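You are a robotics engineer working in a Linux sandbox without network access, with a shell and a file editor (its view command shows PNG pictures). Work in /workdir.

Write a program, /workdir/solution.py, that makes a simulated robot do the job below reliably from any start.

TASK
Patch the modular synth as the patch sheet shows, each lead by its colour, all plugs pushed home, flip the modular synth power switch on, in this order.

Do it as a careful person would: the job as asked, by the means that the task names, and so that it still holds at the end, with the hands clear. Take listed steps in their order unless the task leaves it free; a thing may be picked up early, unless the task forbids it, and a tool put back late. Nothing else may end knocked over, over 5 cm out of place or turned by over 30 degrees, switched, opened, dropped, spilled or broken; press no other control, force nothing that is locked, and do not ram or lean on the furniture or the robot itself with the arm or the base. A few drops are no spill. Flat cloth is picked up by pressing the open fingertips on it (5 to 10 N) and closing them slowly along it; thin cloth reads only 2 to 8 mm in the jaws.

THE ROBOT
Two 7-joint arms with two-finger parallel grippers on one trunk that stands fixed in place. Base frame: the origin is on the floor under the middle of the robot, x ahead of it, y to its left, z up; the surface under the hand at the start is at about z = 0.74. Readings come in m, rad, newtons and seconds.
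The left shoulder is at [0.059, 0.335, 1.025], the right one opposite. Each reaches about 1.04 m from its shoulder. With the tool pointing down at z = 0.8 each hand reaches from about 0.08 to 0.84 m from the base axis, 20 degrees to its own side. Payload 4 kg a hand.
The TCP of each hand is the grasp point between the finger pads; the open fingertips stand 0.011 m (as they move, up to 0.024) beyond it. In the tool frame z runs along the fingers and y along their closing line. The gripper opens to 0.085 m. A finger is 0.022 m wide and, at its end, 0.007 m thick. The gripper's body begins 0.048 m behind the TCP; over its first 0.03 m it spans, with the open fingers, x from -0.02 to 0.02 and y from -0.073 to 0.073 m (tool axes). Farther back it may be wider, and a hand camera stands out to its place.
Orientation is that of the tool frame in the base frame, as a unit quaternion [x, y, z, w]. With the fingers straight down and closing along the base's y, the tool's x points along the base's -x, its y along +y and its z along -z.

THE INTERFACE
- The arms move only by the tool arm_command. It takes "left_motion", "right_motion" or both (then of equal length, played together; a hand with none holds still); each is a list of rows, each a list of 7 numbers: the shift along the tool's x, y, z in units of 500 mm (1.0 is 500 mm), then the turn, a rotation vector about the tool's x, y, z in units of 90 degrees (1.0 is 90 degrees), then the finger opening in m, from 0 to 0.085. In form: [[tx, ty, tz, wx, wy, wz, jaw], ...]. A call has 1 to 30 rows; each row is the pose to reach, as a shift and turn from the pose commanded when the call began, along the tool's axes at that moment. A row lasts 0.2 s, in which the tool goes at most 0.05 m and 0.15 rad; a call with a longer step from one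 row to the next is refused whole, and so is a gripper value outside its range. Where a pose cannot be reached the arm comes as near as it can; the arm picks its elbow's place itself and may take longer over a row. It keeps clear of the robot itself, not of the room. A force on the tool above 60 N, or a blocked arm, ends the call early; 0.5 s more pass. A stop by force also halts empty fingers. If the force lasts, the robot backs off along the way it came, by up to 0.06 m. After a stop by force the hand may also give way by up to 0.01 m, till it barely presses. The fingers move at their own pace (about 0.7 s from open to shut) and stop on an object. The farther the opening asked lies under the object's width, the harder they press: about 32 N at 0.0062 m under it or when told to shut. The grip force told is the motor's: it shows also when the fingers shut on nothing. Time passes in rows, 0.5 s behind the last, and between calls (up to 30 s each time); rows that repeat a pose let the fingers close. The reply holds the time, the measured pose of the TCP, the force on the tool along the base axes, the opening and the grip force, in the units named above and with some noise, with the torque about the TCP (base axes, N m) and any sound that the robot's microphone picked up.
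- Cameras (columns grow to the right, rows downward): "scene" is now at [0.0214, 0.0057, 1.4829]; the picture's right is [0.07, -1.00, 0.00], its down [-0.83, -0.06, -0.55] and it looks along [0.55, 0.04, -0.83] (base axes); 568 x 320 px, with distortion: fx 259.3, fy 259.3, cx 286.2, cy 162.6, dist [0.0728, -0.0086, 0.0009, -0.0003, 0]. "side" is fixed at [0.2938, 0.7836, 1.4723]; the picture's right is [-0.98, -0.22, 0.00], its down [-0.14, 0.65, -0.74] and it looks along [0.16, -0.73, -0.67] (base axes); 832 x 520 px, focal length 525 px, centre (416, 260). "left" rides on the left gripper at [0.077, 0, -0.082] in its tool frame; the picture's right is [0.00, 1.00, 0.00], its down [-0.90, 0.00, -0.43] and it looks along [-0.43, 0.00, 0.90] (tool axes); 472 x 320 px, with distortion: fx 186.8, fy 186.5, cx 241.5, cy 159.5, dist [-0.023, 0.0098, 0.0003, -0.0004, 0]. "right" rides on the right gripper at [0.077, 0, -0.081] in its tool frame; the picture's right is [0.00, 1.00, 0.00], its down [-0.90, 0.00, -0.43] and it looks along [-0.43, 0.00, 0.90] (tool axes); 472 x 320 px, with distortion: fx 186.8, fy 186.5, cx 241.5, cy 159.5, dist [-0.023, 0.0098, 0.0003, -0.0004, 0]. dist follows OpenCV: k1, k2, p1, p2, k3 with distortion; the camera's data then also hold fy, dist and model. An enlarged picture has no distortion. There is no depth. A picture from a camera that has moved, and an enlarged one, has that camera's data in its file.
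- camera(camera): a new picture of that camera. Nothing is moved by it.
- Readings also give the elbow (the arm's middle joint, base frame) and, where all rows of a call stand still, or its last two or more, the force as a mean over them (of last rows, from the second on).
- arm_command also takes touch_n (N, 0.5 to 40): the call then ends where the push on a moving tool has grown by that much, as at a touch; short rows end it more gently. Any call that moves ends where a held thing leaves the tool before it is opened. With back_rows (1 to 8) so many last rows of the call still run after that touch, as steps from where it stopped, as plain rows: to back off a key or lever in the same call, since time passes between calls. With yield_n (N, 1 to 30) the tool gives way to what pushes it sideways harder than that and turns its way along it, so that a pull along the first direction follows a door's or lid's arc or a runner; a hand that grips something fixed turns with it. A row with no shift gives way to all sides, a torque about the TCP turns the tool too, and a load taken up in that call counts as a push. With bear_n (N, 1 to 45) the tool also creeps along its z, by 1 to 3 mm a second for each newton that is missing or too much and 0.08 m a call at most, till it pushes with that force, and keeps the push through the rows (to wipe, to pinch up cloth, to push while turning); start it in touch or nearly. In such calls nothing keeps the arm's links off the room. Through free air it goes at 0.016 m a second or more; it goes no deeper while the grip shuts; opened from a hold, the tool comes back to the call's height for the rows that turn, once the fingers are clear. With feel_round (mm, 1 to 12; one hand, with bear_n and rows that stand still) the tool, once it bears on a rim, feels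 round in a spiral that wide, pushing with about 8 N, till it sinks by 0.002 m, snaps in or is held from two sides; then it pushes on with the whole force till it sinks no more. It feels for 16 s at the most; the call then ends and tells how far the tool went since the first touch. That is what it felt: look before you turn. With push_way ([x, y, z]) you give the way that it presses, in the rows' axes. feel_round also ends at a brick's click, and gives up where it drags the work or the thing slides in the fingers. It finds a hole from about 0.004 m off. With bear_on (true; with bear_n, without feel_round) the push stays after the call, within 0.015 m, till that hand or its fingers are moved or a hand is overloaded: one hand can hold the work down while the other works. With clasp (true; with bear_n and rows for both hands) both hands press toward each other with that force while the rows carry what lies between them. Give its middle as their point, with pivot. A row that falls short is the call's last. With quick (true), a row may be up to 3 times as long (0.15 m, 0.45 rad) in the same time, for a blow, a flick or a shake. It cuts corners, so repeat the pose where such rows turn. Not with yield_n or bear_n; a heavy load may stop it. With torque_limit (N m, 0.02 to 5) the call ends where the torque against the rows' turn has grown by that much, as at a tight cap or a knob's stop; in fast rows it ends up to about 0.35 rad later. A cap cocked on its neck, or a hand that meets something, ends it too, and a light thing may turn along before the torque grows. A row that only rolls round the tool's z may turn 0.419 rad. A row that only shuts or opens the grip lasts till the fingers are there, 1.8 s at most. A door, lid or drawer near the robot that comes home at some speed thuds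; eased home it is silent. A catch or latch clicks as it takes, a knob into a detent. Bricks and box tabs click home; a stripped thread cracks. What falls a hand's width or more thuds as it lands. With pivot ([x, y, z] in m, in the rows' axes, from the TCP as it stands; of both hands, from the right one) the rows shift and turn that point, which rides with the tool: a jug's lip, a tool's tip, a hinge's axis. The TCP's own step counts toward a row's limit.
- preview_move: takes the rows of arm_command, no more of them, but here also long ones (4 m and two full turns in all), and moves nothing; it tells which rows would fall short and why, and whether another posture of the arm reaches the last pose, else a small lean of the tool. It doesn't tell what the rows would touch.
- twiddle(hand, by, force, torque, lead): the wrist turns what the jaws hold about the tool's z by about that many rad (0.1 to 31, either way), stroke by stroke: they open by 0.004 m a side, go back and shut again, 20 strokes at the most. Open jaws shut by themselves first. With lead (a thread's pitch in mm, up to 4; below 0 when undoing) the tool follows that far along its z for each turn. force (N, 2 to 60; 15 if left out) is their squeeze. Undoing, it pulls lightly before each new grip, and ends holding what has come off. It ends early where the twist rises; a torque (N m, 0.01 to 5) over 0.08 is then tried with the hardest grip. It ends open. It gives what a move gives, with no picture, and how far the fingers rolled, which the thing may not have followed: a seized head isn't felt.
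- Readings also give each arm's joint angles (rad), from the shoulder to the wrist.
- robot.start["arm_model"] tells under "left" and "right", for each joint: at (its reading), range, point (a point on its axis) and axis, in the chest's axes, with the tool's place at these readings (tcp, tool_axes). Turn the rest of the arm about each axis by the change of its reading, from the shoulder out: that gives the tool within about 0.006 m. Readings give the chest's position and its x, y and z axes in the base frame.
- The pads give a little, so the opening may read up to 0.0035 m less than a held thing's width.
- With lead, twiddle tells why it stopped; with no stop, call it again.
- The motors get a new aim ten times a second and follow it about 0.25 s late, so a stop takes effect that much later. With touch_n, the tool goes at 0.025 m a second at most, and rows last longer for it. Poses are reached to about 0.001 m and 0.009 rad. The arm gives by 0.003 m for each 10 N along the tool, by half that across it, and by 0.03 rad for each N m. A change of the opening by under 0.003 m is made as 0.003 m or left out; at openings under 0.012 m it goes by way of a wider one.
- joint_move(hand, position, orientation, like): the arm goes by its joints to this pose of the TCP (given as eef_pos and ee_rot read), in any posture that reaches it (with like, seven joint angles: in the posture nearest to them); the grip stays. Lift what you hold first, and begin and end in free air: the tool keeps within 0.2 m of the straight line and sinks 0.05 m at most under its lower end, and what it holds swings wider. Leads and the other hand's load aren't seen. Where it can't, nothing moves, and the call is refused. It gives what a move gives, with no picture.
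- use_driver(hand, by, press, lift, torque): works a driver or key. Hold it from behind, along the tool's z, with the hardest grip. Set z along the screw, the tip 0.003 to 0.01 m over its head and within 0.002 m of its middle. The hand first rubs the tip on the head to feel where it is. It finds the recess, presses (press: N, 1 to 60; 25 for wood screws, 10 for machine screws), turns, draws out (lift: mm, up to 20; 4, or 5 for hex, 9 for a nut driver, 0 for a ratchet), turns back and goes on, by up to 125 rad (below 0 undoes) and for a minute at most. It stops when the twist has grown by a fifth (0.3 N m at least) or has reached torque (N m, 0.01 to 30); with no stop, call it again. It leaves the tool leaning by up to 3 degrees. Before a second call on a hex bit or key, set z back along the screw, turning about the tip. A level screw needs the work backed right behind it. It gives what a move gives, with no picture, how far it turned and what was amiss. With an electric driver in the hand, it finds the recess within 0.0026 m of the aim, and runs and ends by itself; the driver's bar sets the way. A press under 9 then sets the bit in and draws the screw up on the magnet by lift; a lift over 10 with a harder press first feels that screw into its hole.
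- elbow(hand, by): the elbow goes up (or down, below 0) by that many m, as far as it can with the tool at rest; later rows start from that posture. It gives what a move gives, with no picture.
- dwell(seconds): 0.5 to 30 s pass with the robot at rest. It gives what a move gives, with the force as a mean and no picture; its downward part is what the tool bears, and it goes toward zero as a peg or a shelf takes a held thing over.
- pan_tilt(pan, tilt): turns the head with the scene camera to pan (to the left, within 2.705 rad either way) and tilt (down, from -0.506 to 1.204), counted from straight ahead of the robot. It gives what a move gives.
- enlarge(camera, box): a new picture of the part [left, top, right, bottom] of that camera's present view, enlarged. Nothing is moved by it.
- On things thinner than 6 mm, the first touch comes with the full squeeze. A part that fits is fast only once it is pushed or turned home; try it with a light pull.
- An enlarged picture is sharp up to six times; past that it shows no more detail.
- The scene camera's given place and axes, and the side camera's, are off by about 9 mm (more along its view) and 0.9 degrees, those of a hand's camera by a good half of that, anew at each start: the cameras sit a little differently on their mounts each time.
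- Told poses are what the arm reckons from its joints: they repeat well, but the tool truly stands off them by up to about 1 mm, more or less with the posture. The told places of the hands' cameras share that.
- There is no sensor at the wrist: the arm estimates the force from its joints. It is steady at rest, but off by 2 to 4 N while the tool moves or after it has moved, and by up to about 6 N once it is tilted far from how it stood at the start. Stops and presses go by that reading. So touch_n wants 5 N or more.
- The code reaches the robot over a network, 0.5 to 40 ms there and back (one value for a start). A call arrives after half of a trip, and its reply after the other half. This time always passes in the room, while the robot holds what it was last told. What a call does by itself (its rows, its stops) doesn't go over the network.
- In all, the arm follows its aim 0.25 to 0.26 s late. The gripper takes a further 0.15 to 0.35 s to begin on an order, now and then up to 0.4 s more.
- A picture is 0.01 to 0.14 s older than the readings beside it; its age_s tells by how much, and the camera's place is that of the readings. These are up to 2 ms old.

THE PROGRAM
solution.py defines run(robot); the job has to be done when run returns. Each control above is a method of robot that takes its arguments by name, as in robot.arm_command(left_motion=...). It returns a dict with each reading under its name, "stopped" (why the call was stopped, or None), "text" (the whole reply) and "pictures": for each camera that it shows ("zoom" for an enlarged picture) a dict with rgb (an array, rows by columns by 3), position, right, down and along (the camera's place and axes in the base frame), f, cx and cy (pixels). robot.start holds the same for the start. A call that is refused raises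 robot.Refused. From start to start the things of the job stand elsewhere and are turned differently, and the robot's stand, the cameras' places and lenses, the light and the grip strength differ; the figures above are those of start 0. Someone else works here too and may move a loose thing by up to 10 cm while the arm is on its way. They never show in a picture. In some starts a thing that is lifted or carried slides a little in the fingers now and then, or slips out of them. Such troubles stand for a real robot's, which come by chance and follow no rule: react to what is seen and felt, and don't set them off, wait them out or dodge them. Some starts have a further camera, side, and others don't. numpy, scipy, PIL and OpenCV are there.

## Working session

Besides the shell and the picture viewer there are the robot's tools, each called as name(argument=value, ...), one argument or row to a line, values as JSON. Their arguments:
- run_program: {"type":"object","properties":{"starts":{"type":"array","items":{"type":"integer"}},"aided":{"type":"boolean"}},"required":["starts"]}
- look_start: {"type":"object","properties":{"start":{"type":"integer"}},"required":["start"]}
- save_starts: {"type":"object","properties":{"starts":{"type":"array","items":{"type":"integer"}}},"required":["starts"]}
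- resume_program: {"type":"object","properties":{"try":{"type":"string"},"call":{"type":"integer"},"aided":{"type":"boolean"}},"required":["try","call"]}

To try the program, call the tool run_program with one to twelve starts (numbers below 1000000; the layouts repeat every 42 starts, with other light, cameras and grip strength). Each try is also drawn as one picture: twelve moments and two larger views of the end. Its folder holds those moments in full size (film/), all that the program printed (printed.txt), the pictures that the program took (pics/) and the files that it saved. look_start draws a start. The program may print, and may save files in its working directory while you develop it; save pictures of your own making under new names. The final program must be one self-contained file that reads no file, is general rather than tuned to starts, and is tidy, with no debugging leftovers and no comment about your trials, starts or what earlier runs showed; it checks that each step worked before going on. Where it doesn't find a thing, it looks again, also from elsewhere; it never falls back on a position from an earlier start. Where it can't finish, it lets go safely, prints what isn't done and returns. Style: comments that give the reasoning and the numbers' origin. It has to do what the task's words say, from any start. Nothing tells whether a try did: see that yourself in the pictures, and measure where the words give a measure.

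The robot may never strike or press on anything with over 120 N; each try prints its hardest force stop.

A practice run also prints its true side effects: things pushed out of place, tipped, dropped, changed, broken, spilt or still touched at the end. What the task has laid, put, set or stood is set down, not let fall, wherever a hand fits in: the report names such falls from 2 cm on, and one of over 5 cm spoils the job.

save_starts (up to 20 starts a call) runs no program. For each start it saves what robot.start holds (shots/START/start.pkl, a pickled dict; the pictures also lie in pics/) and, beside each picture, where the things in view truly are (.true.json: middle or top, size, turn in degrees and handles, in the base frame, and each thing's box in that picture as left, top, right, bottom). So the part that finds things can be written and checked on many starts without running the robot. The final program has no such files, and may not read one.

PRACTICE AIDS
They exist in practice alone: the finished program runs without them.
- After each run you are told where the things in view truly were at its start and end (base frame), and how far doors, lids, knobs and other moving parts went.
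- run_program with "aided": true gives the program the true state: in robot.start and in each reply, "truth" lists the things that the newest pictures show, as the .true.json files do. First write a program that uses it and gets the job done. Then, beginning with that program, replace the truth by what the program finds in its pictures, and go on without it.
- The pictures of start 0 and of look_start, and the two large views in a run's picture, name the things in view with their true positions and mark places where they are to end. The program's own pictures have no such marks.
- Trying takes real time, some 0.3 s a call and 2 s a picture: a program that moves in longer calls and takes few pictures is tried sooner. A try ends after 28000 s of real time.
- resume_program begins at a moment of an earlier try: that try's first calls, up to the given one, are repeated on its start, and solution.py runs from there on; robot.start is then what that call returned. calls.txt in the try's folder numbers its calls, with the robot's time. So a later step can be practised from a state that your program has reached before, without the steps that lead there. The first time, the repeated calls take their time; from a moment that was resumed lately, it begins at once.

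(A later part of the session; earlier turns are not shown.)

run_program(
  starts=[11,18,19,20,25,28,34],
)

```text
start 11: the program ran to its end; ended at 71 s after 51 calls; force stops 0; side effects: none; picture: runs/013_start11/film.png
truly, at the start (base frame, m): yellow patch lead middle [0.295, 0.119, 0.743]; yellow plug middle [0.296, 0.293, 0.746], turned -5.0 degrees; yellow plug middle [0.295, -0.055, 0.746], turned -5.0 degrees; blue patch lead middle [0.279, -0.306, 0.743]; blue plug middle [0.276, -0.132, 0.746], turned -4.0 degrees; blue plug middle [0.281, -0.48, 0.746], turned -3.0 degrees; green patch lead middle [0.345, 0.106, 0.743]; green plug middle [0.355, 0.28, 0.746], turned -8.0 degrees; green plug middle [0.333, -0.068, 0.746], turned -7.0 degrees; red patch lead middle [0.331, -0.329, 0.743]; red plug middle [0.34, -0.155, 0.746], turned -7.0 degrees; red plug middle [0.322, -0.502, 0.746], turned -6.0 degrees; purple patch lead middle [0.64, 0.1, 0.743]; purple plug middle [0.692, 0.264, 0.746], turned -16.0 degrees; purple plug middle [0.591, -0.066, 0.746], turned -16.0 degrees; orange patch lead middle [0.619, -0.304, 0.743]
truly, at the end (base frame, m): yellow patch lead middle [0.295, 0.119, 0.743]; yellow plug middle [0.296, 0.293, 0.746], turned -5.0 degrees; yellow plug middle [0.295, -0.055, 0.746], turned -5.0 degrees; blue patch lead middle [0.279, -0.306, 0.743]; blue plug middle [0.276, -0.132, 0.746], turned -4.0 degrees; blue plug middle [0.281, -0.48, 0.746], turned -3.0 degrees; green patch lead middle [0.345, 0.106, 0.743]; green plug middle [0.355, 0.28, 0.746], turned -8.0 degrees; green plug middle [0.333, -0.068, 0.746], turned -7.0 degrees; red patch lead middle [0.331, -0.329, 0.743]; red plug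 middle [0.34, -0.155, 0.746], turned -7.0 degrees; red plug middle [0.322, -0.502, 0.746], turned -6.0 degrees; purple patch lead middle [0.64, 0.1, 0.743]; purple plug middle [0.692, 0.264, 0.746], turned -16.0 degrees; purple plug middle [0.591, -0.066, 0.746], turned -16.0 degrees; orange patch lead middle [0.619, -0.304, 0.743]
the left hand has no clear way
the right hand has no clear way
[0.466 0.012 0.802] [0.4563 0.0178 0.8008] 0.005 {'left': [-3.5, 0.5, 5.6, -2.0, -12.8, -4.7], 'right': [3.7, 1.7, -2.4, 3.6, 6.3, -2.7]} 0.9 70

start 18: the program ran to its end; ended at 94 s after 60 calls; force stops 0; side effects: none; picture: runs/013_start18/film.png
truly, at the start (base frame, m): yellow patch lead middle [0.386, 0.309, 0.743]; yellow plug middle [0.387, 0.483, 0.746], turned -5.0 degrees; yellow plug middle [0.385, 0.135, 0.746], turned -5.0 degrees; blue patch lead middle [0.438, -0.122, 0.743]; blue plug middle [0.384, 0.042, 0.746], turned 7.0 degrees; blue plug middle [0.486, -0.287, 0.746], turned 5.0 degrees; green patch lead middle [0.461, 0.265, 0.743]; green plug middle [0.488, 0.437, 0.746], turned -13.0 degrees; green plug middle [0.433, 0.094, 0.746], turned -13.0 degrees; red patch lead middle [0.428, -0.16, 0.744]; red plug middle [0.437, 0.013, 0.746], turned -66.0 degrees; red plug middle [0.42, -0.333, 0.746], turned -118.0 degrees; purple patch lead middle [0.672, 0.272, 0.743]; purple plug middle [0.656, 0.445, 0.746], turned 2.0 degrees; purple plug middle [0.689, 0.098, 0.746], turned 1.0 degrees; orange patch lead middle [0.704, -0.184, 0.743]
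truly, at the end (base frame, m): yellow patch lead middle [0.386, 0.309, 0.743]; yellow plug middle [0.387, 0.483, 0.746], turned -5.0 degrees; yellow plug middle [0.385, 0.135, 0.746], turned -5.0 degrees; blue patch lead middle [0.438, -0.122, 0.743]; blue plug middle [0.384, 0.042, 0.746], turned 7.0 degrees; blue plug middle [0.486, -0.287, 0.746], turned 5.0 degrees; green patch lead middle [0.461, 0.265, 0.743]; green plug middle [0.488, 0.437, 0.746], turned -13.0 degrees; green plug middle [0.433, 0.094, 0.746], turned -13.0 degrees; red patch lead middle [0.428, -0.16, 0.744]; red plug middle [0.437, 0.013, 0.746], turned -66.0 degrees; red plug middle [0.42, -0.333, 0.746], turned -118.0 degrees; purple patch lead middle [0.672, 0.272, 0.743]; purple plug middle [0.656, 0.445, 0.746], turned 2.0 degrees; purple plug middle [0.689, 0.098, 0.746], turned 1.0 degrees; orange patch lead middle [0.704, -0.184, 0.743]
the left hand has no clear way
the right hand has no clear way
the right hand has no clear way
[0.556 0.136 0.802] [0.5626 0.122  0.7995] -0.0139 {'left': [-1.8, -2.6, -1.1, -3.1, 1.3, -11.3], 'right': [2.4, -2.4, 9.8, -5.7, 0.8, -13.3]} 0.92 88

start 19: the program ran to its end; ended at 72 s after 52 calls; force stops 0; side effects: none; picture: runs/013_start19/film.png
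truly, at the start (base frame, m): yellow patch lead middle [0.243, 0.12, 0.743]; yellow plug middle [0.25, 0.294, 0.746], turned -7.0 degrees; yellow plug middle [0.236, -0.053, 0.746], turned -7.0 degrees; blue patch lead middle [0.239, -0.316, 0.743]; blue plug middle [0.251, -0.142, 0.746], turned -8.0 degrees; blue plug middle [0.227, -0.489, 0.746], turned -8.0 degrees; green patch lead middle [0.276, 0.145, 0.743]; green plug middle [0.286, 0.319, 0.746], turned -8.0 degrees; green plug middle [0.264, -0.028, 0.746], turned -7.0 degrees; red patch lead middle [0.282, -0.307, 0.743]; red plug middle [0.282, -0.133, 0.746], turned -4.0 degrees; red plug middle [0.282, -0.481, 0.746], turned -3.0 degrees; purple patch lead middle [0.492, 0.126, 0.743]; purple plug middle [0.464, 0.297, 0.746], turned 6.0 degrees; purple plug middle [0.522, -0.046, 0.746], turned 5.0 degrees; orange patch lead middle [0.602, -0.277, 0.743]
truly, at the end (base frame, m): yellow patch lead middle [0.243, 0.12, 0.743]; yellow plug middle [0.25, 0.294, 0.746], turned -7.0 degrees; yellow plug middle [0.236, -0.053, 0.746], turned -7.0 degrees; blue patch lead middle [0.239, -0.316, 0.743]; blue plug middle [0.251, -0.142, 0.746], turned -8.0 degrees; blue plug middle [0.227, -0.489, 0.746], turned -8.0 degrees; green patch lead middle [0.276, 0.145, 0.743]; green plug middle [0.286, 0.319, 0.746], turned -8.0 degrees; green plug middle [0.264, -0.028, 0.746], turned -7.0 degrees; red patch lead middle [0.282, -0.307, 0.743]; red plug middle [0.282, -0.133, 0.746], turned -4.0 degrees; red plug middle [0.282, -0.481, 0.746], turned -3.0 degrees; purple patch lead middle [0.492, 0.126, 0.743]; purple plug middle [0.464, 0.297, 0.746], turned 6.0 degrees; purple plug middle [0.522, -0.046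, 0.746], turned 5.0 degrees; orange patch lead middle [0.602, -0.277, 0.743]
the right hand has no clear way
[ 0.39  -0.064  0.802] [ 0.3975 -0.0705  0.7996] 0.0379 {'left': [5.6, -0.3, -4.2, 13.4, -5.9, -12.5], 'right': [3.0, -3.0, -4.3, 2.4, 9.1, -27.0]} 0.29 73

start 20: the program ran to its end; ended at 70 s after 47 calls; force stops 0; side effects: none; picture: runs/013_start20/film.png
truly, at the start (base frame, m): yellow patch lead middle [0.447, 0.175, 0.743]; yellow plug middle [0.442, 0.349, 0.746], turned -3.0 degrees; yellow plug middle [0.452, 0.001, 0.746], turned -3.0 degrees; blue patch lead middle [0.437, -0.266, 0.743]; blue plug middle [0.431, -0.092, 0.746], turned -3.0 degrees; blue plug middle [0.442, -0.44, 0.746], turned -2.0 degrees; green patch lead middle [0.511, 0.178, 0.743]; green plug middle [0.513, 0.352, 0.746], turned -5.0 degrees; green plug middle [0.508, 0.004, 0.746], turned -4.0 degrees; red patch lead middle [0.492, -0.234, 0.743]; red plug middle [0.506, -0.06, 0.746], turned -9.0 degrees; red plug middle [0.478, -0.407, 0.746], turned -8.0 degrees; purple patch lead middle [0.835, 0.087, 0.743]; purple plug middle [0.845, 0.26, 0.746], turned -7.0 degrees; purple plug middle [0.833, -0.087, 0.746], turned -2.0 degrees; orange patch lead middle [0.806, -0.147, 0.743]
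truly, at the end (base frame, m): yellow patch lead middle [0.447, 0.175, 0.743]; yellow plug middle [0.442, 0.349, 0.746], turned -3.0 degrees; yellow plug middle [0.452, 0.001, 0.746], turned -3.0 degrees; blue patch lead middle [0.437, -0.266, 0.743]; blue plug middle [0.431, -0.092, 0.746], turned -3.0 degrees; blue plug middle [0.442, -0.44, 0.746], turned -2.0 degrees; green patch lead middle [0.511, 0.178, 0.743]; green plug middle [0.513, 0.352, 0.746], turned -5.0 degrees; green plug middle [0.508, 0.004, 0.746], turned -4.0 degrees; red patch lead middle [0.492, -0.234, 0.743]; red plug middle [0.506, -0.06, 0.746], turned -9.0 degrees; red plug middle [0.478, -0.407, 0.746], turned -8.0 degrees; purple patch lead middle [0.835, 0.087, 0.743]; purple plug middle [0.845, 0.26, 0.746], turned -7.0 degrees; purple plug middle [0.833, -0.087, 0.746], turned -2.0 degrees; orange patch lead middle [0.806, -0.147, 0.743]
the left hand has no clear way
the left hand has no clear way
the right hand has no clear way
the right hand has no clear way
[ 0.614 -0.06   0.802] [ 0.6253 -0.0473  0.7994] 0.0145 {'left': [-6.3, -5.5, 4.2, 0.5, -2.2, -5.9], 'right': [3.3, -3.1, 9.6, 4.8, 0.9, -4.3]} 0.86 68

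start 25: the program ran to its end; ended at 79 s after 52 calls; force stops 0; side effects: none; picture: runs/013_start25/film.png
truly, at the start (base frame, m): yellow patch lead middle [0.399, 0.204, 0.743]; yellow plug middle [0.457, 0.369, 0.746], turned -22.0 degrees; yellow plug middle [0.339, 0.041, 0.746], turned -22.0 degrees; blue patch lead middle [0.343, -0.256, 0.743]; blue plug middle [0.35, -0.082, 0.746], turned -7.0 degrees; blue plug middle [0.335, -0.43, 0.746], turned -7.0 degrees; green patch lead middle [0.392, 0.243, 0.743]; green plug middle [0.406, 0.416, 0.746], turned -9.0 degrees; green plug middle [0.382, 0.069, 0.746], turned -89.0 degrees; red patch lead middle [0.418, -0.227, 0.743]; red plug middle [0.384, -0.057, 0.746], turned 7.0 degrees; red plug middle [0.451, -0.398, 0.746], turned 8.0 degrees; purple patch lead middle [0.659, 0.173, 0.743]; purple plug middle [0.623, 0.343, 0.746], turned 9.0 degrees; purple plug middle [0.697, 0.003, 0.746], turned 8.0 degrees; orange patch lead middle [0.61, -0.232, 0.743]
truly, at the end (base frame, m): yellow patch lead middle [0.399, 0.204, 0.743]; yellow plug middle [0.457, 0.369, 0.746], turned -22.0 degrees; yellow plug middle [0.339, 0.041, 0.746], turned -22.0 degrees; blue patch lead middle [0.343, -0.256, 0.743]; blue plug middle [0.35, -0.082, 0.746], turned -7.0 degrees; blue plug middle [0.335, -0.43, 0.746], turned -7.0 degrees; green patch lead middle [0.392, 0.243, 0.743]; green plug middle [0.406, 0.416, 0.746], turned -9.0 degrees; green plug middle [0.382, 0.069, 0.746], turned -89.0 degrees; red patch lead middle [0.418, -0.227, 0.743]; red plug middle [0.384, -0.057, 0.746], turned 7.0 degrees; red plug middle [0.451, -0.398, 0.746], turned 8.0 degrees; purple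 patch lead middle [0.659, 0.173, 0.743]; purple plug middle [0.623, 0.343, 0.746], turned 9.0 degrees; purple plug middle [0.697, 0.003, 0.746], turned 8.0 degrees; orange patch lead middle [0.61, -0.232, 0.743]
the left hand has no clear way
the right hand has no clear way
[0.518 0.047 0.802] [0.533  0.0457 0.8033] 0.0103 {'left': [-2.9, 16.5, 2.7, 14.1, 28.9, -53.6], 'right': [-3.4, 16.5, 22.4, 1.9, 37.9, -46.2]} 0.42 78

start 28: the program ran to its end; ended at 80 s after 54 calls; force stops 0; side effects: none; picture: runs/013_start28/film.png
truly, at the start (base frame, m): yellow patch lead middle [0.235, 0.267, 0.743]; yellow plug middle [0.245, 0.44, 0.746], turned -8.0 degrees; yellow plug middle [0.225, 0.093, 0.746], turned -8.0 degrees; blue patch lead middle [0.234, -0.191, 0.743]; blue plug middle [0.228, -0.018, 0.746], turned -2.0 degrees; blue plug middle [0.239, -0.365, 0.746], turned -2.0 degrees; green patch lead middle [0.289, 0.265, 0.743]; green plug middle [0.298, 0.439, 0.746], turned -7.0 degrees; green plug middle [0.279, 0.091, 0.746], turned -7.0 degrees; red patch lead middle [0.314, -0.193, 0.743]; red plug middle [0.271, -0.024, 0.746], turned 10.0 degrees; red plug middle [0.357, -0.361, 0.746], turned 11.0 degrees; purple patch lead middle [0.545, 0.261, 0.743]; purple plug middle [0.54, 0.435, 0.746], turned -2.0 degrees; purple plug middle [0.552, 0.087, 0.746], turned -2.0 degrees; orange patch lead middle [0.535, -0.197, 0.743]
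truly, at the end (base frame, m): yellow patch lead middle [0.235, 0.267, 0.743]; yellow plug middle [0.245, 0.44, 0.746], turned -8.0 degrees; yellow plug middle [0.225, 0.093, 0.746], turned -8.0 degrees; blue patch lead middle [0.234, -0.191, 0.743]; blue plug middle [0.228, -0.018, 0.746], turned -2.0 degrees; blue plug middle [0.239, -0.365, 0.746], turned -2.0 degrees; green patch lead middle [0.289, 0.265, 0.743]; green plug middle [0.298, 0.439, 0.746], turned -7.0 degrees; green plug middle [0.279, 0.091, 0.746], turned -7.0 degrees; red patch lead middle [0.314, -0.193, 0.743]; red plug middle [0.271, -0.024, 0.746], turned 10.0 degrees; red plug middle [0.357, -0.361, 0.746], turned 11.0 degrees; purple patch lead middle [0.545, 0.261, 0.743]; purple plug middle [0.54, 0.435, 0.746], turned -2.0 degrees; purple plug middle [0.552, 0.087, 0.746], turned -2.0 degrees; orange patch lead middle [0.535, -0.197, 0.743]
the left hand has no clear way
[0.422 0.092 0.802] [0.4175 0.0864 0.7979] -0.0564 {'left': [-0.2, 1.7, 2.6, 3.5, -7.2, -2.2], 'right': [1.3, -3.4, 5.2, 1.1, -3.9, 8.9]} 0.8 79

start 34: the program ran to its end; ended at 76 s after 51 calls; force stops 0; side effects: none; picture: runs/013_start34/film.png
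truly, at the start (base frame, m): yellow patch lead middle [0.28, 0.215, 0.743]; yellow plug middle [0.274, 0.389, 0.746], turned -3.0 degrees; yellow plug middle [0.285, 0.042, 0.746], turned -3.0 degrees; blue patch lead middle [0.294, -0.268, 0.743]; blue plug middle [0.282, -0.095, 0.746], turned 0.0 degrees; blue plug middle [0.306, -0.442, 0.746], turned 0.0 degrees; green patch lead middle [0.322, 0.235, 0.743]; green plug middle [0.323, 0.409, 0.746], turned -5.0 degrees; green plug middle [0.319, 0.061, 0.746], turned -4.0 degrees; red patch lead middle [0.37, -0.181, 0.743]; red plug middle [0.328, -0.012, 0.746], turned 10.0 degrees; red plug middle [0.411, -0.35, 0.746], turned 10.0 degrees; purple patch lead middle [0.709, 0.177, 0.743]; purple plug middle [0.721, 0.351, 0.746], turned -7.0 degrees; purple plug middle [0.699, 0.004, 0.746], turned -8.0 degrees; orange patch lead middle [0.593, -0.239, 0.743]
truly, at the end (base frame, m): yellow patch lead middle [0.28, 0.215, 0.743]; yellow plug middle [0.274, 0.389, 0.746], turned -3.0 degrees; yellow plug middle [0.285, 0.042, 0.746], turned -3.0 degrees; blue patch lead middle [0.294, -0.268, 0.743]; blue plug middle [0.282, -0.095, 0.746], turned 0.0 degrees; blue plug middle [0.306, -0.442, 0.746], turned 0.0 degrees; green patch lead middle [0.322, 0.235, 0.743]; green plug middle [0.323, 0.409, 0.746], turned -5.0 degrees; green plug middle [0.319, 0.061, 0.746], turned -4.0 degrees; red patch lead middle [0.37, -0.181, 0.743]; red plug middle [0.328, -0.012, 0.746], turned 10.0 degrees; red plug middle [0.411, -0.35, 0.746], turned 10.0 degrees; purple patch lead middle [0.709, 0.177, 0.743]; purple plug middle [0.721, 0.351, 0.746], turned -7.0 degrees; purple plug middle [0.699, 0.004, 0.746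], turned -8.0 degrees; orange patch lead middle [0.593, -0.239, 0.743]
the left hand has no clear way
the right hand has no clear way
[0.474 0.103 0.802] [0.4663 0.0965 0.7998] -0.0166 {'left': [3.9, 0.3, 1.6, -6.1, -6.1, 10.0], 'right': [2.5, -6.8, 4.5, -1.3, -7.8, -9.2]} 0.87 78
```

```bash
cd /workdir; ls runs/013_start11/pics/*.png | xargs -n1 basename | tr '\n' ' '
```

```text
000_left.png 000_right.png 000_scene.png 000_side.png 005_scene.png 006_zoom.png 007_zoom.png 008_zoom.png 009_zoom.png 010_zoom.png 011_zoom.png 012_zoom.png 013_zoom.png 015_left.png 018_left.png 023_left.png 028_left.png 031_left.png 032_zoom.png 035_left.png 036_zoom.png 040_right.png 042_right.png 046_right.png 051_right.png 055_right.png 056_zoom.png 059_right.png 060_zoom.png 
```

```bash
cd /workdir && ls && wc -l src/* x_job.py && cat src/00_head.py src/10_math.py src/20_kin.py
```

```text
base.py
cam.py
mont.py
mt.py
pics
runs
shots
solution.py
src
start0
t1.py
t2.py
t3.py
t4.py
tt.py
v
x5.npy
x_job.py
x_test.py
   29 src/00_head.py
   57 src/10_math.py
   79 src/20_kin.py
  158 src/30_room.py
  138 src/40_hand.py
  149 src/50_view.py
   47 x_job.py
  657 total
"""Patch the modular synth as its patch sheet shows, then switch it on."""

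from collections import namedtuple

import cv2
import numpy as np
from scipy import ndimage
from scipy.optimize import least_squares, linear_sum_assignment
from scipy.spatial.distance import cdist
from scipy.spatial.transform import Rotation

TABLE_Z = 0.74          # as given; replaced by the panel's measured height less PANEL_HEIGHT
JOINT_MARGIN = 0.08     # rad kept from every joint's end

# The synth's make, in m, in panel axes: u to the right, v away from the player, w up,
# from the middle of the third module's face plate.
PITCH = 0.0573                      # from module to module
ROWS = (0.0115, -0.0231, -0.0577)   # v of the three jacks of a module
PLATE = (0.0284, 0.0823)            # half sides of a face plate; plates 0, 2 and 4 are white
PANEL_HEIGHT = 0.062                # over the table
CASE = ((-0.165, -0.092, -0.07), (0.264, 0.092, 0.005))
KNOB_V, KNOB_HEIGHT, KNOB_RADIUS = 0.053, 0.022, 0.011
ROCKER = (0.2195, -0.031)


class Trouble(Exception):
    """A step did not work out; the caller may try another way."""


# ---------------------------------------------------------------- geometry

UP = np.array([0.0, 0.0, 1.0])
Pose = namedtuple("Pose", "p R")


def norm(v):
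    return np.linalg.norm(v, axis=-1)


def unit(v):
    v = np.asarray(v, float)
    return v / np.maximum(norm(v), 1e-12)[..., None]


def wrapped(angle):
    return (angle + np.pi) % (2 * np.pi) - np.pi


def rotation(vector):
    return Rotation.from_rotvec(np.array(vector, float)).as_matrix()


def turn_of(matrix):
    return Rotation.from_matrix(matrix).as_rotvec()


def orthonormal(matrix):
    return Rotation.from_matrix(matrix).as_matrix()


def level(heading):
    return np.array([np.cos(heading), np.sin(heading), 0.0])


def frame(z, x):
    """Axes with the given z and an x as near to the given one as can be."""
    z = unit(z)
    x = unit(x - z * (z @ x))
    return np.stack([x, np.cross(z, x), z], 1)


def attitude(heading, tilt):
    """Tool axes with the camera behind the fingers as seen along the heading, and the fingers
    swung from straight down towards the heading by tilt (above 0 the camera is the low side)."""
    ahead = level(heading)
    return frame(np.sin(tilt) * ahead - np.cos(tilt) * UP, -np.cos(tilt) * ahead - np.sin(tilt) * UP)


def shifted(pose, by):
    return Pose(pose.p + by, pose.R)


def between(a, b, share):
    return Pose(a.p + share * (b.p - a.p), a.R @ rotation(share * turn_of(a.R.T @ b.R)))


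# ---------------------------------------------------------------- kinematics

def turns(axis, angles):
    """Rotation matrices about one unit axis, for an array of angles."""
    k = np.cross(np.eye(3), axis)
    a = np.asarray(angles)[..., None, None]
    return np.eye(3) + np.sin(a) * k + (1 - np.cos(a)) * (k @ k)


def zyz(m):
    """Both sets of z-y-z Euler angles of the matrices m."""
    a = np.arctan2(m[:, 1, 2], m[:, 0, 2])
    b = np.arccos(np.clip(m[:, 2, 2], -1, 1))
    c = np.arctan2(m[:, 2, 1], -m[:, 2, 0])
    return np.stack([a, b, c], 1), np.stack([a + np.pi, -b, c + np.pi], 1)


class Chain:
    """One arm's kinematics, from robot.start["arm_model"]."""

    def __init__(self, model, chest, chest_axes):
        self.at = np.array(model["at"])
        self.low, self.high = np.array(model["range"]).T
        self.points = chest + np.array(model["point"]) @ chest_axes
        self.axes = unit(np.array(model["axis"]) @ chest_axes)
        self.tcp = chest + np.array(model["tcp"]) @ chest_axes
        self.tool = orthonormal((np.array(model["tool_axes"]) @ chest_axes).T)
        # At all-zero readings the arm points straight up; that gives its lengths and each joint's sense.
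        tcp, self.tool0, points, axes = (a[0] for a in self.forward(np.zeros((1, 7))))
        self.sense = np.sign(axes[np.arange(7), [2, 1, 2, 1, 2, 1, 2]])
        self.shoulder = np.array([*points[0, :2], points[1, 2]])
        self.upper, self.fore, self.hand = np.diff([*points[[1, 3, 5], 2], tcp[2]])

    def forward(self, q):
        """TCP, tool axes, joint points and joint axes for each row of q."""
        rot = np.tile(np.eye(3), (len(q), 1, 1))
        shift = np.zeros((len(q), 3))
        points, axes = [], []
        for point, axis, angle in zip(self.points, self.axes, (q - self.at).T):
            points.append(rot @ point + shift)
            axes.append(rot @ axis)
            rot = rot @ turns(axis, angle)
            shift = points[-1] - rot @ point
        return rot @ self.tcp + shift, rot @ self.tool, np.stack(points, 1), np.stack(axes, 1)

    def margin(self, q):
        return np.minimum(q - self.low, self.high - q).min(-1)

    def postures(self, pose):
        """Joint angles that reach the pose, for elbows swung every 9 degrees and both wrist flips."""
        reach = pose.p - self.hand * pose.R[:, 2] - self.shoulder
        d = norm(reach)
        bend = (d * d - self.upper ** 2 - self.fore ** 2) / (2 * self.upper * self.fore)
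        if abs(bend) > 0.99:
            return np.zeros((0, 7))
        bend = np.arccos(bend)
        n = reach / d
        top = unit(UP - n * n[2])
        swing = np.radians(np.arange(-90, 91, 9))[:, None]
        along = (d * d + self.upper ** 2 - self.fore ** 2) / (2 * d)
        elbow = along * n + np.sqrt(self.upper ** 2 - along ** 2) * (np.cos(swing) * top + np.sin(swing) * np.cross(n, top))
        z = unit(elbow)
        y = unit(np.cross(z, reach - elbow))
        upper = np.stack([np.cross(y, z), y, z], -1)
        wrist = (upper @ turns(np.eye(3)[1], bend)).transpose(0, 2, 1) @ pose.R @ self.tool0.T
        q = np.vstack([np.c_[s, np.full(len(s), bend), w] for s in zyz(upper) for w in zyz(wrist)])
        q = wrapped(q * self.sense)
        q = q[self.margin(q) > -0.05]
        # The links are set off sideways by some 12 mm, which the closed form leaves out: polish by Newton steps.
        for _ in range(4):
            if not len(q):
                return q
            p, rot, points, axes = self.forward(q)
            miss = np.c_[pose.p - p, 0.5 * np.cross(rot, pose.R, axis=-2).sum(-1)]
            jac = np.concatenate([np.cross(axes, p[:, None] - points), axes], -1)
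            q = q + (jac @ np.linalg.solve(jac.transpose(0, 2, 1) @ jac + 1e-5 * np.eye(6), miss[..., None]))[..., 0]
        return q[(norm(miss) < 0.002) & (self.margin(q) > JOINT_MARGIN)]
```

```bash
cd /workdir && cat src/30_room.py src/40_hand.py
```

```text
# ---------------------------------------------------------------- obstacles and routes

class Panel:
    """Where the synth's front panel lies."""

    def __init__(self, origin, yaw):
        self.origin, self.yaw = np.array(origin), yaw
        self.axes = np.array([level(yaw - np.pi / 2), level(yaw), UP])

    def place(self, uvw):
        return self.origin + np.asarray(uvw) @ self.axes

    def local(self, points):
        return (points - self.origin) @ self.axes.T

    def jack(self, jack):
        column, row = jack
        return self.place([(column - 2) * PITCH, ROWS[row], 0.001])


def box_distance(points, low, high):
    out = np.maximum(np.asarray(low) - points, points - np.asarray(high))
    return norm(np.maximum(out, 0)) + np.minimum(out.max(-1), 0)


def post_distance(points, foot, height, radius):
    rel = points - foot
    rel[..., 2] -= np.clip(rel[..., 2], 0, height - radius)
    return norm(rel) - radius


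def fingertip(gap):
    """How far the fingertips stand beyond the TCP: they swing on 57.5 mm links, from 11 mm (open) to 24 mm."""
    return np.sqrt(0.0575 ** 2 - (gap / 2 - 0.0057) ** 2) - 0.033


FINGER_BALLS = 10


def hand_balls(gap):
    """The hand's outline as balls (x, y, z, radius) in tool axes; the first FINGER_BALLS are the fingers."""
    h, tip = gap / 2, fingertip(gap)
    paired = [(x, h + 0.007, tip - back, 0.007) for x in (-0.004, 0.004) for back in (0.007, 0.019)]
    paired += [(0, h + 0.006, tip - 0.033, 0.012), (0, h + 0.022, tip - 0.049, 0.013),
               (0, 0.038 + 0.58 * h, -0.045 - 0.4 * h, 0.012), (0, 0.053 + 0.15 * h, -0.066 - 0.5 * h, 0.013),
               (0, 0.012 + h / 2, -0.045, 0.02), (0, 0.025, -0.08, 0.024), (0.06, 0.026, -0.152, 0.025)]
    single = [(0, 0, -z, 0.041) for z in (0.125, 0.165, 0.21, 0.26)]
    single += [(-0.043, 0, -0.097, 0.022), (0.083, 0, -0.099, 0.021), (0.055, 0, -0.113, 0.012), (0.06, 0, -0.152, 0.025)]
    return np.array([(x, side * y, z, r) for x, y, z, r in paired for side in (1, -1)] + single)


def hand_outline(p, rot, gap):
    balls = hand_balls(gap)
    return p[:, None] + balls[:, :3] @ rot.transpose(0, 2, 1), balls[:, 3]


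def arm_outline(chain, q, gap):
    """Middles and radii of balls round hand, forearm and upper arm, for each row of q."""
    p, rot, joints, _ = chain.forward(q)
    middles, radii = hand_outline(p, rot, gap)
    share = np.linspace(0, 1, 7)[:-1, None]
    links = [joints[:, a, None] * (1 - share) + joints[:, b, None] * share for a, b in ((5, 3), (3, 1))]
    return np.concatenate([middles, *links], 1), np.r_[radii, np.full(12, 0.058)]


class Room:
    """What the arms must keep off."""

    def __init__(self):
        self.panel = None
        self.sheet = None       # (middle of the lower edge, axes: along it, up its face, out of its face)
        self.plugged = {}       # jack -> colour

    @property
    def table(self):
        return TABLE_Z if self.panel is None else self.panel.origin[2] - PANEL_HEIGHT

    def clearance(self, middles, radii, loops=False, skip=None):
        """Least room round each set of balls. Fingers may come down to the table. With loops, the air
        that the plugged leads arch through counts too; skip is a jack whose plug is meant to be touched."""
        room = middles[..., 2] - self.table
        room[:, :FINGER_BALLS] += 0.02
        room = np.minimum(room, post_distance(middles, (0, 0, TABLE_Z), 0.85, 0.07))    # the head's mast
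        for side in (-1, 1):                                                            # the arms' pedestals
            room[:, :-9] = np.minimum(room[:, :-9], post_distance(middles[:, :-9], (0.06, 0.33 * side, TABLE_Z), 0.35, 0.065))
        if self.panel is not None:
            local = self.panel.local(middles)
            room = np.minimum(room, box_distance(local, *CASE))
            posts = [((c - 2) * PITCH, KNOB_V, KNOB_HEIGHT + 0.004, KNOB_RADIUS) for c in range(6)]
            posts += [((c - 2) * PITCH, ROWS[r], 0.042, 0.006) for c, r in self.plugged if (c, r) != skip]
            posts += [(ROCKER[0], ROCKER[1] + v, 0.017, 0.011) for v in (-0.009, 0.009)]
            for u, v, height, radius in posts:
                room = np.minimum(room, post_distance(local, (u, v, 0), height, radius))
            if loops and self.plugged:
                room = np.minimum(room, box_distance(local, (-0.15, -0.08, 0), (0.21, 0.12, 0.16)))
        if self.sheet is not None:
            local = (middles - self.sheet[0]) @ self.sheet[1].T
            room = np.minimum(room, box_distance(local, (-SHEET[0] / 2, 0, -0.2), (SHEET[0] / 2, SHEET[1], 0)) - 0.012)
        return (room - radii).min(-1)


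def apart(middles, radii, other_middles, other_radii):
    """Least distance from each set of balls to one other set."""
    gaps = cdist(middles.reshape(-1, 3), other_middles) - other_radii
    return (gaps.min(1).reshape(len(middles), len(radii)) - radii).min(-1)


def strain(chain, q):
    """What speaks against a posture: joints near their ends, a low elbow, a straight wrist or shoulder."""
    elbow = chain.forward(q)[2][:, 3, 2]
    return (6 * np.maximum(0, 0.3 - chain.margin(q)) + 5 * np.maximum(0, 1.22 - elbow)
            + 3 * np.maximum(0, 0.45 - q[:, 3]) + 2 * np.maximum(0, 0.25 - abs(q[:, 5])) + 2 * np.maximum(0, 0.2 - abs(q[:, 1])))


def steps_through(poses):
    """The poses with others put in, 6 cm or 0.3 rad apart at most, and where the given ones stand in that list."""
    steps, marks = [poses[0]], [0]
    for a, b in zip(poses, poses[1:]):
        n = int(max(norm(b.p - a.p) / 0.06, norm(turn_of(a.R.T @ b.R)) / 0.3)) + 1
        steps += [between(a, b, k / n) for k in range(1, n + 1)]
        marks.append(len(steps) - 1)
    return steps, marks


def thread(chain, steps, free, first, first_cost=None):
    """Cheapest run of postures through the steps that begins with one of first (dynamic programming).
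    free(q, k) tells which postures are clear at step k. Gives (cost, postures), or None."""
    cost = np.zeros(len(first)) if first_cost is None else first_cost
    layers, links = [first], []
    for k, pose in enumerate(steps[1:], 1):
        before, q = layers[-1], chain.postures(pose)
        if not len(q) or not len(before):
            return None
        q = q[free(q, k)]
        travel = norm(q[None] - before[:, None])
        i, j = np.nonzero(travel < 1.8)
        if not len(i):
            return None
        # Two postures follow one another only if the tool stays on its way half way between them.
        half = between(steps[k - 1], pose, 0.5)
        p, rot = chain.forward((before[i] + q[j]) / 2)[:2]
        keep = (norm(p - half.p) < 0.012) & ((rot * half.R).sum((1, 2)) > 2.99)
        total = np.full(travel.shape, np.inf)
        total[i[keep], j[keep]] = (cost[:, None] + 0.3 * travel + 0.3 * travel ** 2)[i[keep], j[keep]]
        alive = np.isfinite(total.min(0))
        if not alive.any():
            return None
        layers.append(q[alive])
        links.append(total.argmin(0)[alive])
        cost = total.min(0)[alive] + strain(chain, q[alive]) * (1.0 if k == len(steps) - 1 else 0.15)
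    if not len(cost):
        return None
    index = [int(cost.argmin())]
    for link in links[::-1]:
        index.append(link[index[-1]])
    return cost.min(), np.array([layer[i] for layer, i in zip(layers, index[::-1])])


# ---------------------------------------------------------------- one hand

class Hand:
    """Moves one arm. Long moves go by joints, in postures planned here; short ones go straight."""

    def __init__(self, job, name):
        self.job, self.name, self.side = job, name, 1 if name == "left" else -1
        start = job.reading
        self.chain = Chain(start["arm_model"][name], np.array(start["chest position"]), np.array(start["chest axes"]))
        self.aim = self.pose
        self.jaw = min(self.gap, 0.085)
        self.other = None

    def read(self, what):
        return self.job.reading[f"{self.name}_{what}"]

    @property
    def pose(self):
        return Pose(np.array(self.read("eef_pos")), Rotation.from_quat(self.read("ee_rot")).as_matrix())

    @property
    def q(self):
        return np.array(self.read("joint angles"))

    @property
    def gap(self):
        return self.read("finger_gap")

    @property
    def force(self):
        return np.array(self.read("ft_force"))

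    def outline(self):
        middles, radii = arm_outline(self.chain, self.q[None], self.gap)
        return middles[0], radii

    def room_round(self, q, gap=None, loops=False, alone=False, skip=None):
        """Least room round the arm in each posture; the other arm counts as 12 mm stouter than it is."""
        middles, radii = arm_outline(self.chain, q, self.gap if gap is None else gap)
        room = self.job.room.clearance(middles, radii, loops, skip)
        return room if alone else np.minimum(room, apart(middles, radii, *self.other.outline()) - 0.012)

    # -- straight moves

    def rows(self, pose, step, jaw):
        shift, turn = self.aim.R.T @ (pose.p - self.aim.p), turn_of(self.aim.R.T @ pose.R)
        n = min(26, int(max(norm(shift) / step, norm(turn) / 0.12)) + 1)
        return [[*(shift * k / n / 0.5).tolist(), *(turn * k / n / (np.pi / 2)).tolist(), float(jaw)] for k in range(1, n + 1)]

    def slide(self, pose, step=0.03, jaw=None, rest=0, **options):
        """Straight to the pose, then so many rows at rest. Tells whether it got there unstopped."""
        self.jaw = self.jaw if jaw is None else jaw
        rows = self.rows(pose, step, self.jaw)
        reply = self.job.call("arm_command", **{f"{self.name}_motion": rows + rows[-1:] * rest}, **options)
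        short = bool(reply["stopped"]) or "out of reach" in reply["text"]
        self.aim = self.pose if short else pose
        return not short

    def nudge(self, by, **options):
        return self.slide(shifted(self.aim, by), **options)

    def grip(self, jaw):
        self.slide(self.aim, jaw=jaw, rest=2)

    # -- moves by joints

    def swing(self, q):
        """To the posture q, all joints together; in pieces, since the robot refuses wide swings."""
        begin = self.q
        pieces = int(abs(q - begin).max() / 1.3) + 1
        for k in range(1, pieces + 1):
            self.joint_step(begin + (q - begin) * k / pieces)

    def joint_step(self, q, halvings=2):
        p, rot = (a[0] for a in self.chain.forward(q[None])[:2])
        try:
            reply = self.job.call("joint_move", hand=self.name, position=p.tolist(),
                                  orientation=Rotation.from_matrix(rot).as_quat().tolist(), like=q.tolist())
        except self.job.robot.Refused as refusal:
            if not halvings:
                raise Trouble(f"the {self.name} arm's move was refused ({refusal})")
            self.joint_step((self.q + q) / 2, halvings - 1)
            return self.joint_step(q, halvings - 1)
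        self.aim = self.pose if reply["stopped"] else Pose(p, rot)
        if reply["stopped"] and norm(self.pose.p - p) > 0.01:
            raise Trouble(f"the {self.name} arm was stopped ({reply['stopped']})")

    def way_to(self, goal, loops=True):
        """Postures that lead the empty hand to the posture goal, over the things on the table."""
        begin = self.q
        ends = np.array([begin, goal])
        need = min(0.02, self.room_round(ends, loops=loops).min() - 0.003)
        floor = min(self.job.room.table + 0.17, arm_outline(self.chain, ends, self.gap)[0][..., 2].min() - 0.01)

        def clear(a, b):
            q = np.linspace(a, b, int(abs(b - a).max() / 0.06) + 3)
            middles = arm_outline(self.chain, q, self.gap)[0]
            # The rest of the bench holds things that are not modelled: stay high and near the work.
            return (middles[..., 2].min() > floor and abs(middles[..., 1]).max() < 0.9 and middles[..., 0].min() > -0.25
                    and self.room_round(q, loops=loops).min() > need)

        if clear(begin, goal):
            return [goal]
        random = np.random.default_rng(0)
        for spread in np.repeat([0.15, 0.3, 0.5, 0.8], 40):
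            for shares in ([0.5], [0.25, 0.75]):
                vias = [begin + share * (goal - begin) + random.normal(0, spread, 7) for share in shares]
                way = [begin, *vias, goal]
                if self.chain.margin(np.array(vias)).min() > JOINT_MARGIN and all(map(clear, way, way[1:])):
                    return way[1:]
        return None

    def plan(self, poses, gap=None, alone_from=99, skip=None, here=None):
        """Postures for a run of poses that the hand may begin in any posture: (cost, postures) or None.
        From the pose numbered alone_from on, the other arm is taken to have made way."""
        steps, marks = steps_through(poses)
        shared = marks[alone_from] if alone_from < len(marks) else len(steps)

        def free(q, k):
            return self.room_round(q, gap, alone=k >= shared, skip=skip) > 0.002

        first = self.chain.postures(steps[0])
        if not len(first):
            return None
        first = first[free(first, 0)]
        far = abs(first - (self.q if here is None else here)).max(-1)
        return thread(self.chain, steps, free, first, 0.25 * far + strain(self.chain, first))

    def fly(self, poses, loops=True, **options):
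        """Empty-handed to the first of the poses, in a posture from which the others can follow."""
        planned = self.plan(poses, **options)
        way = planned and self.way_to(planned[1][0], loops)
        if not way:
            raise Trouble(f"the {self.name} hand has no clear way")
        for q in way:
            self.swing(q)
```

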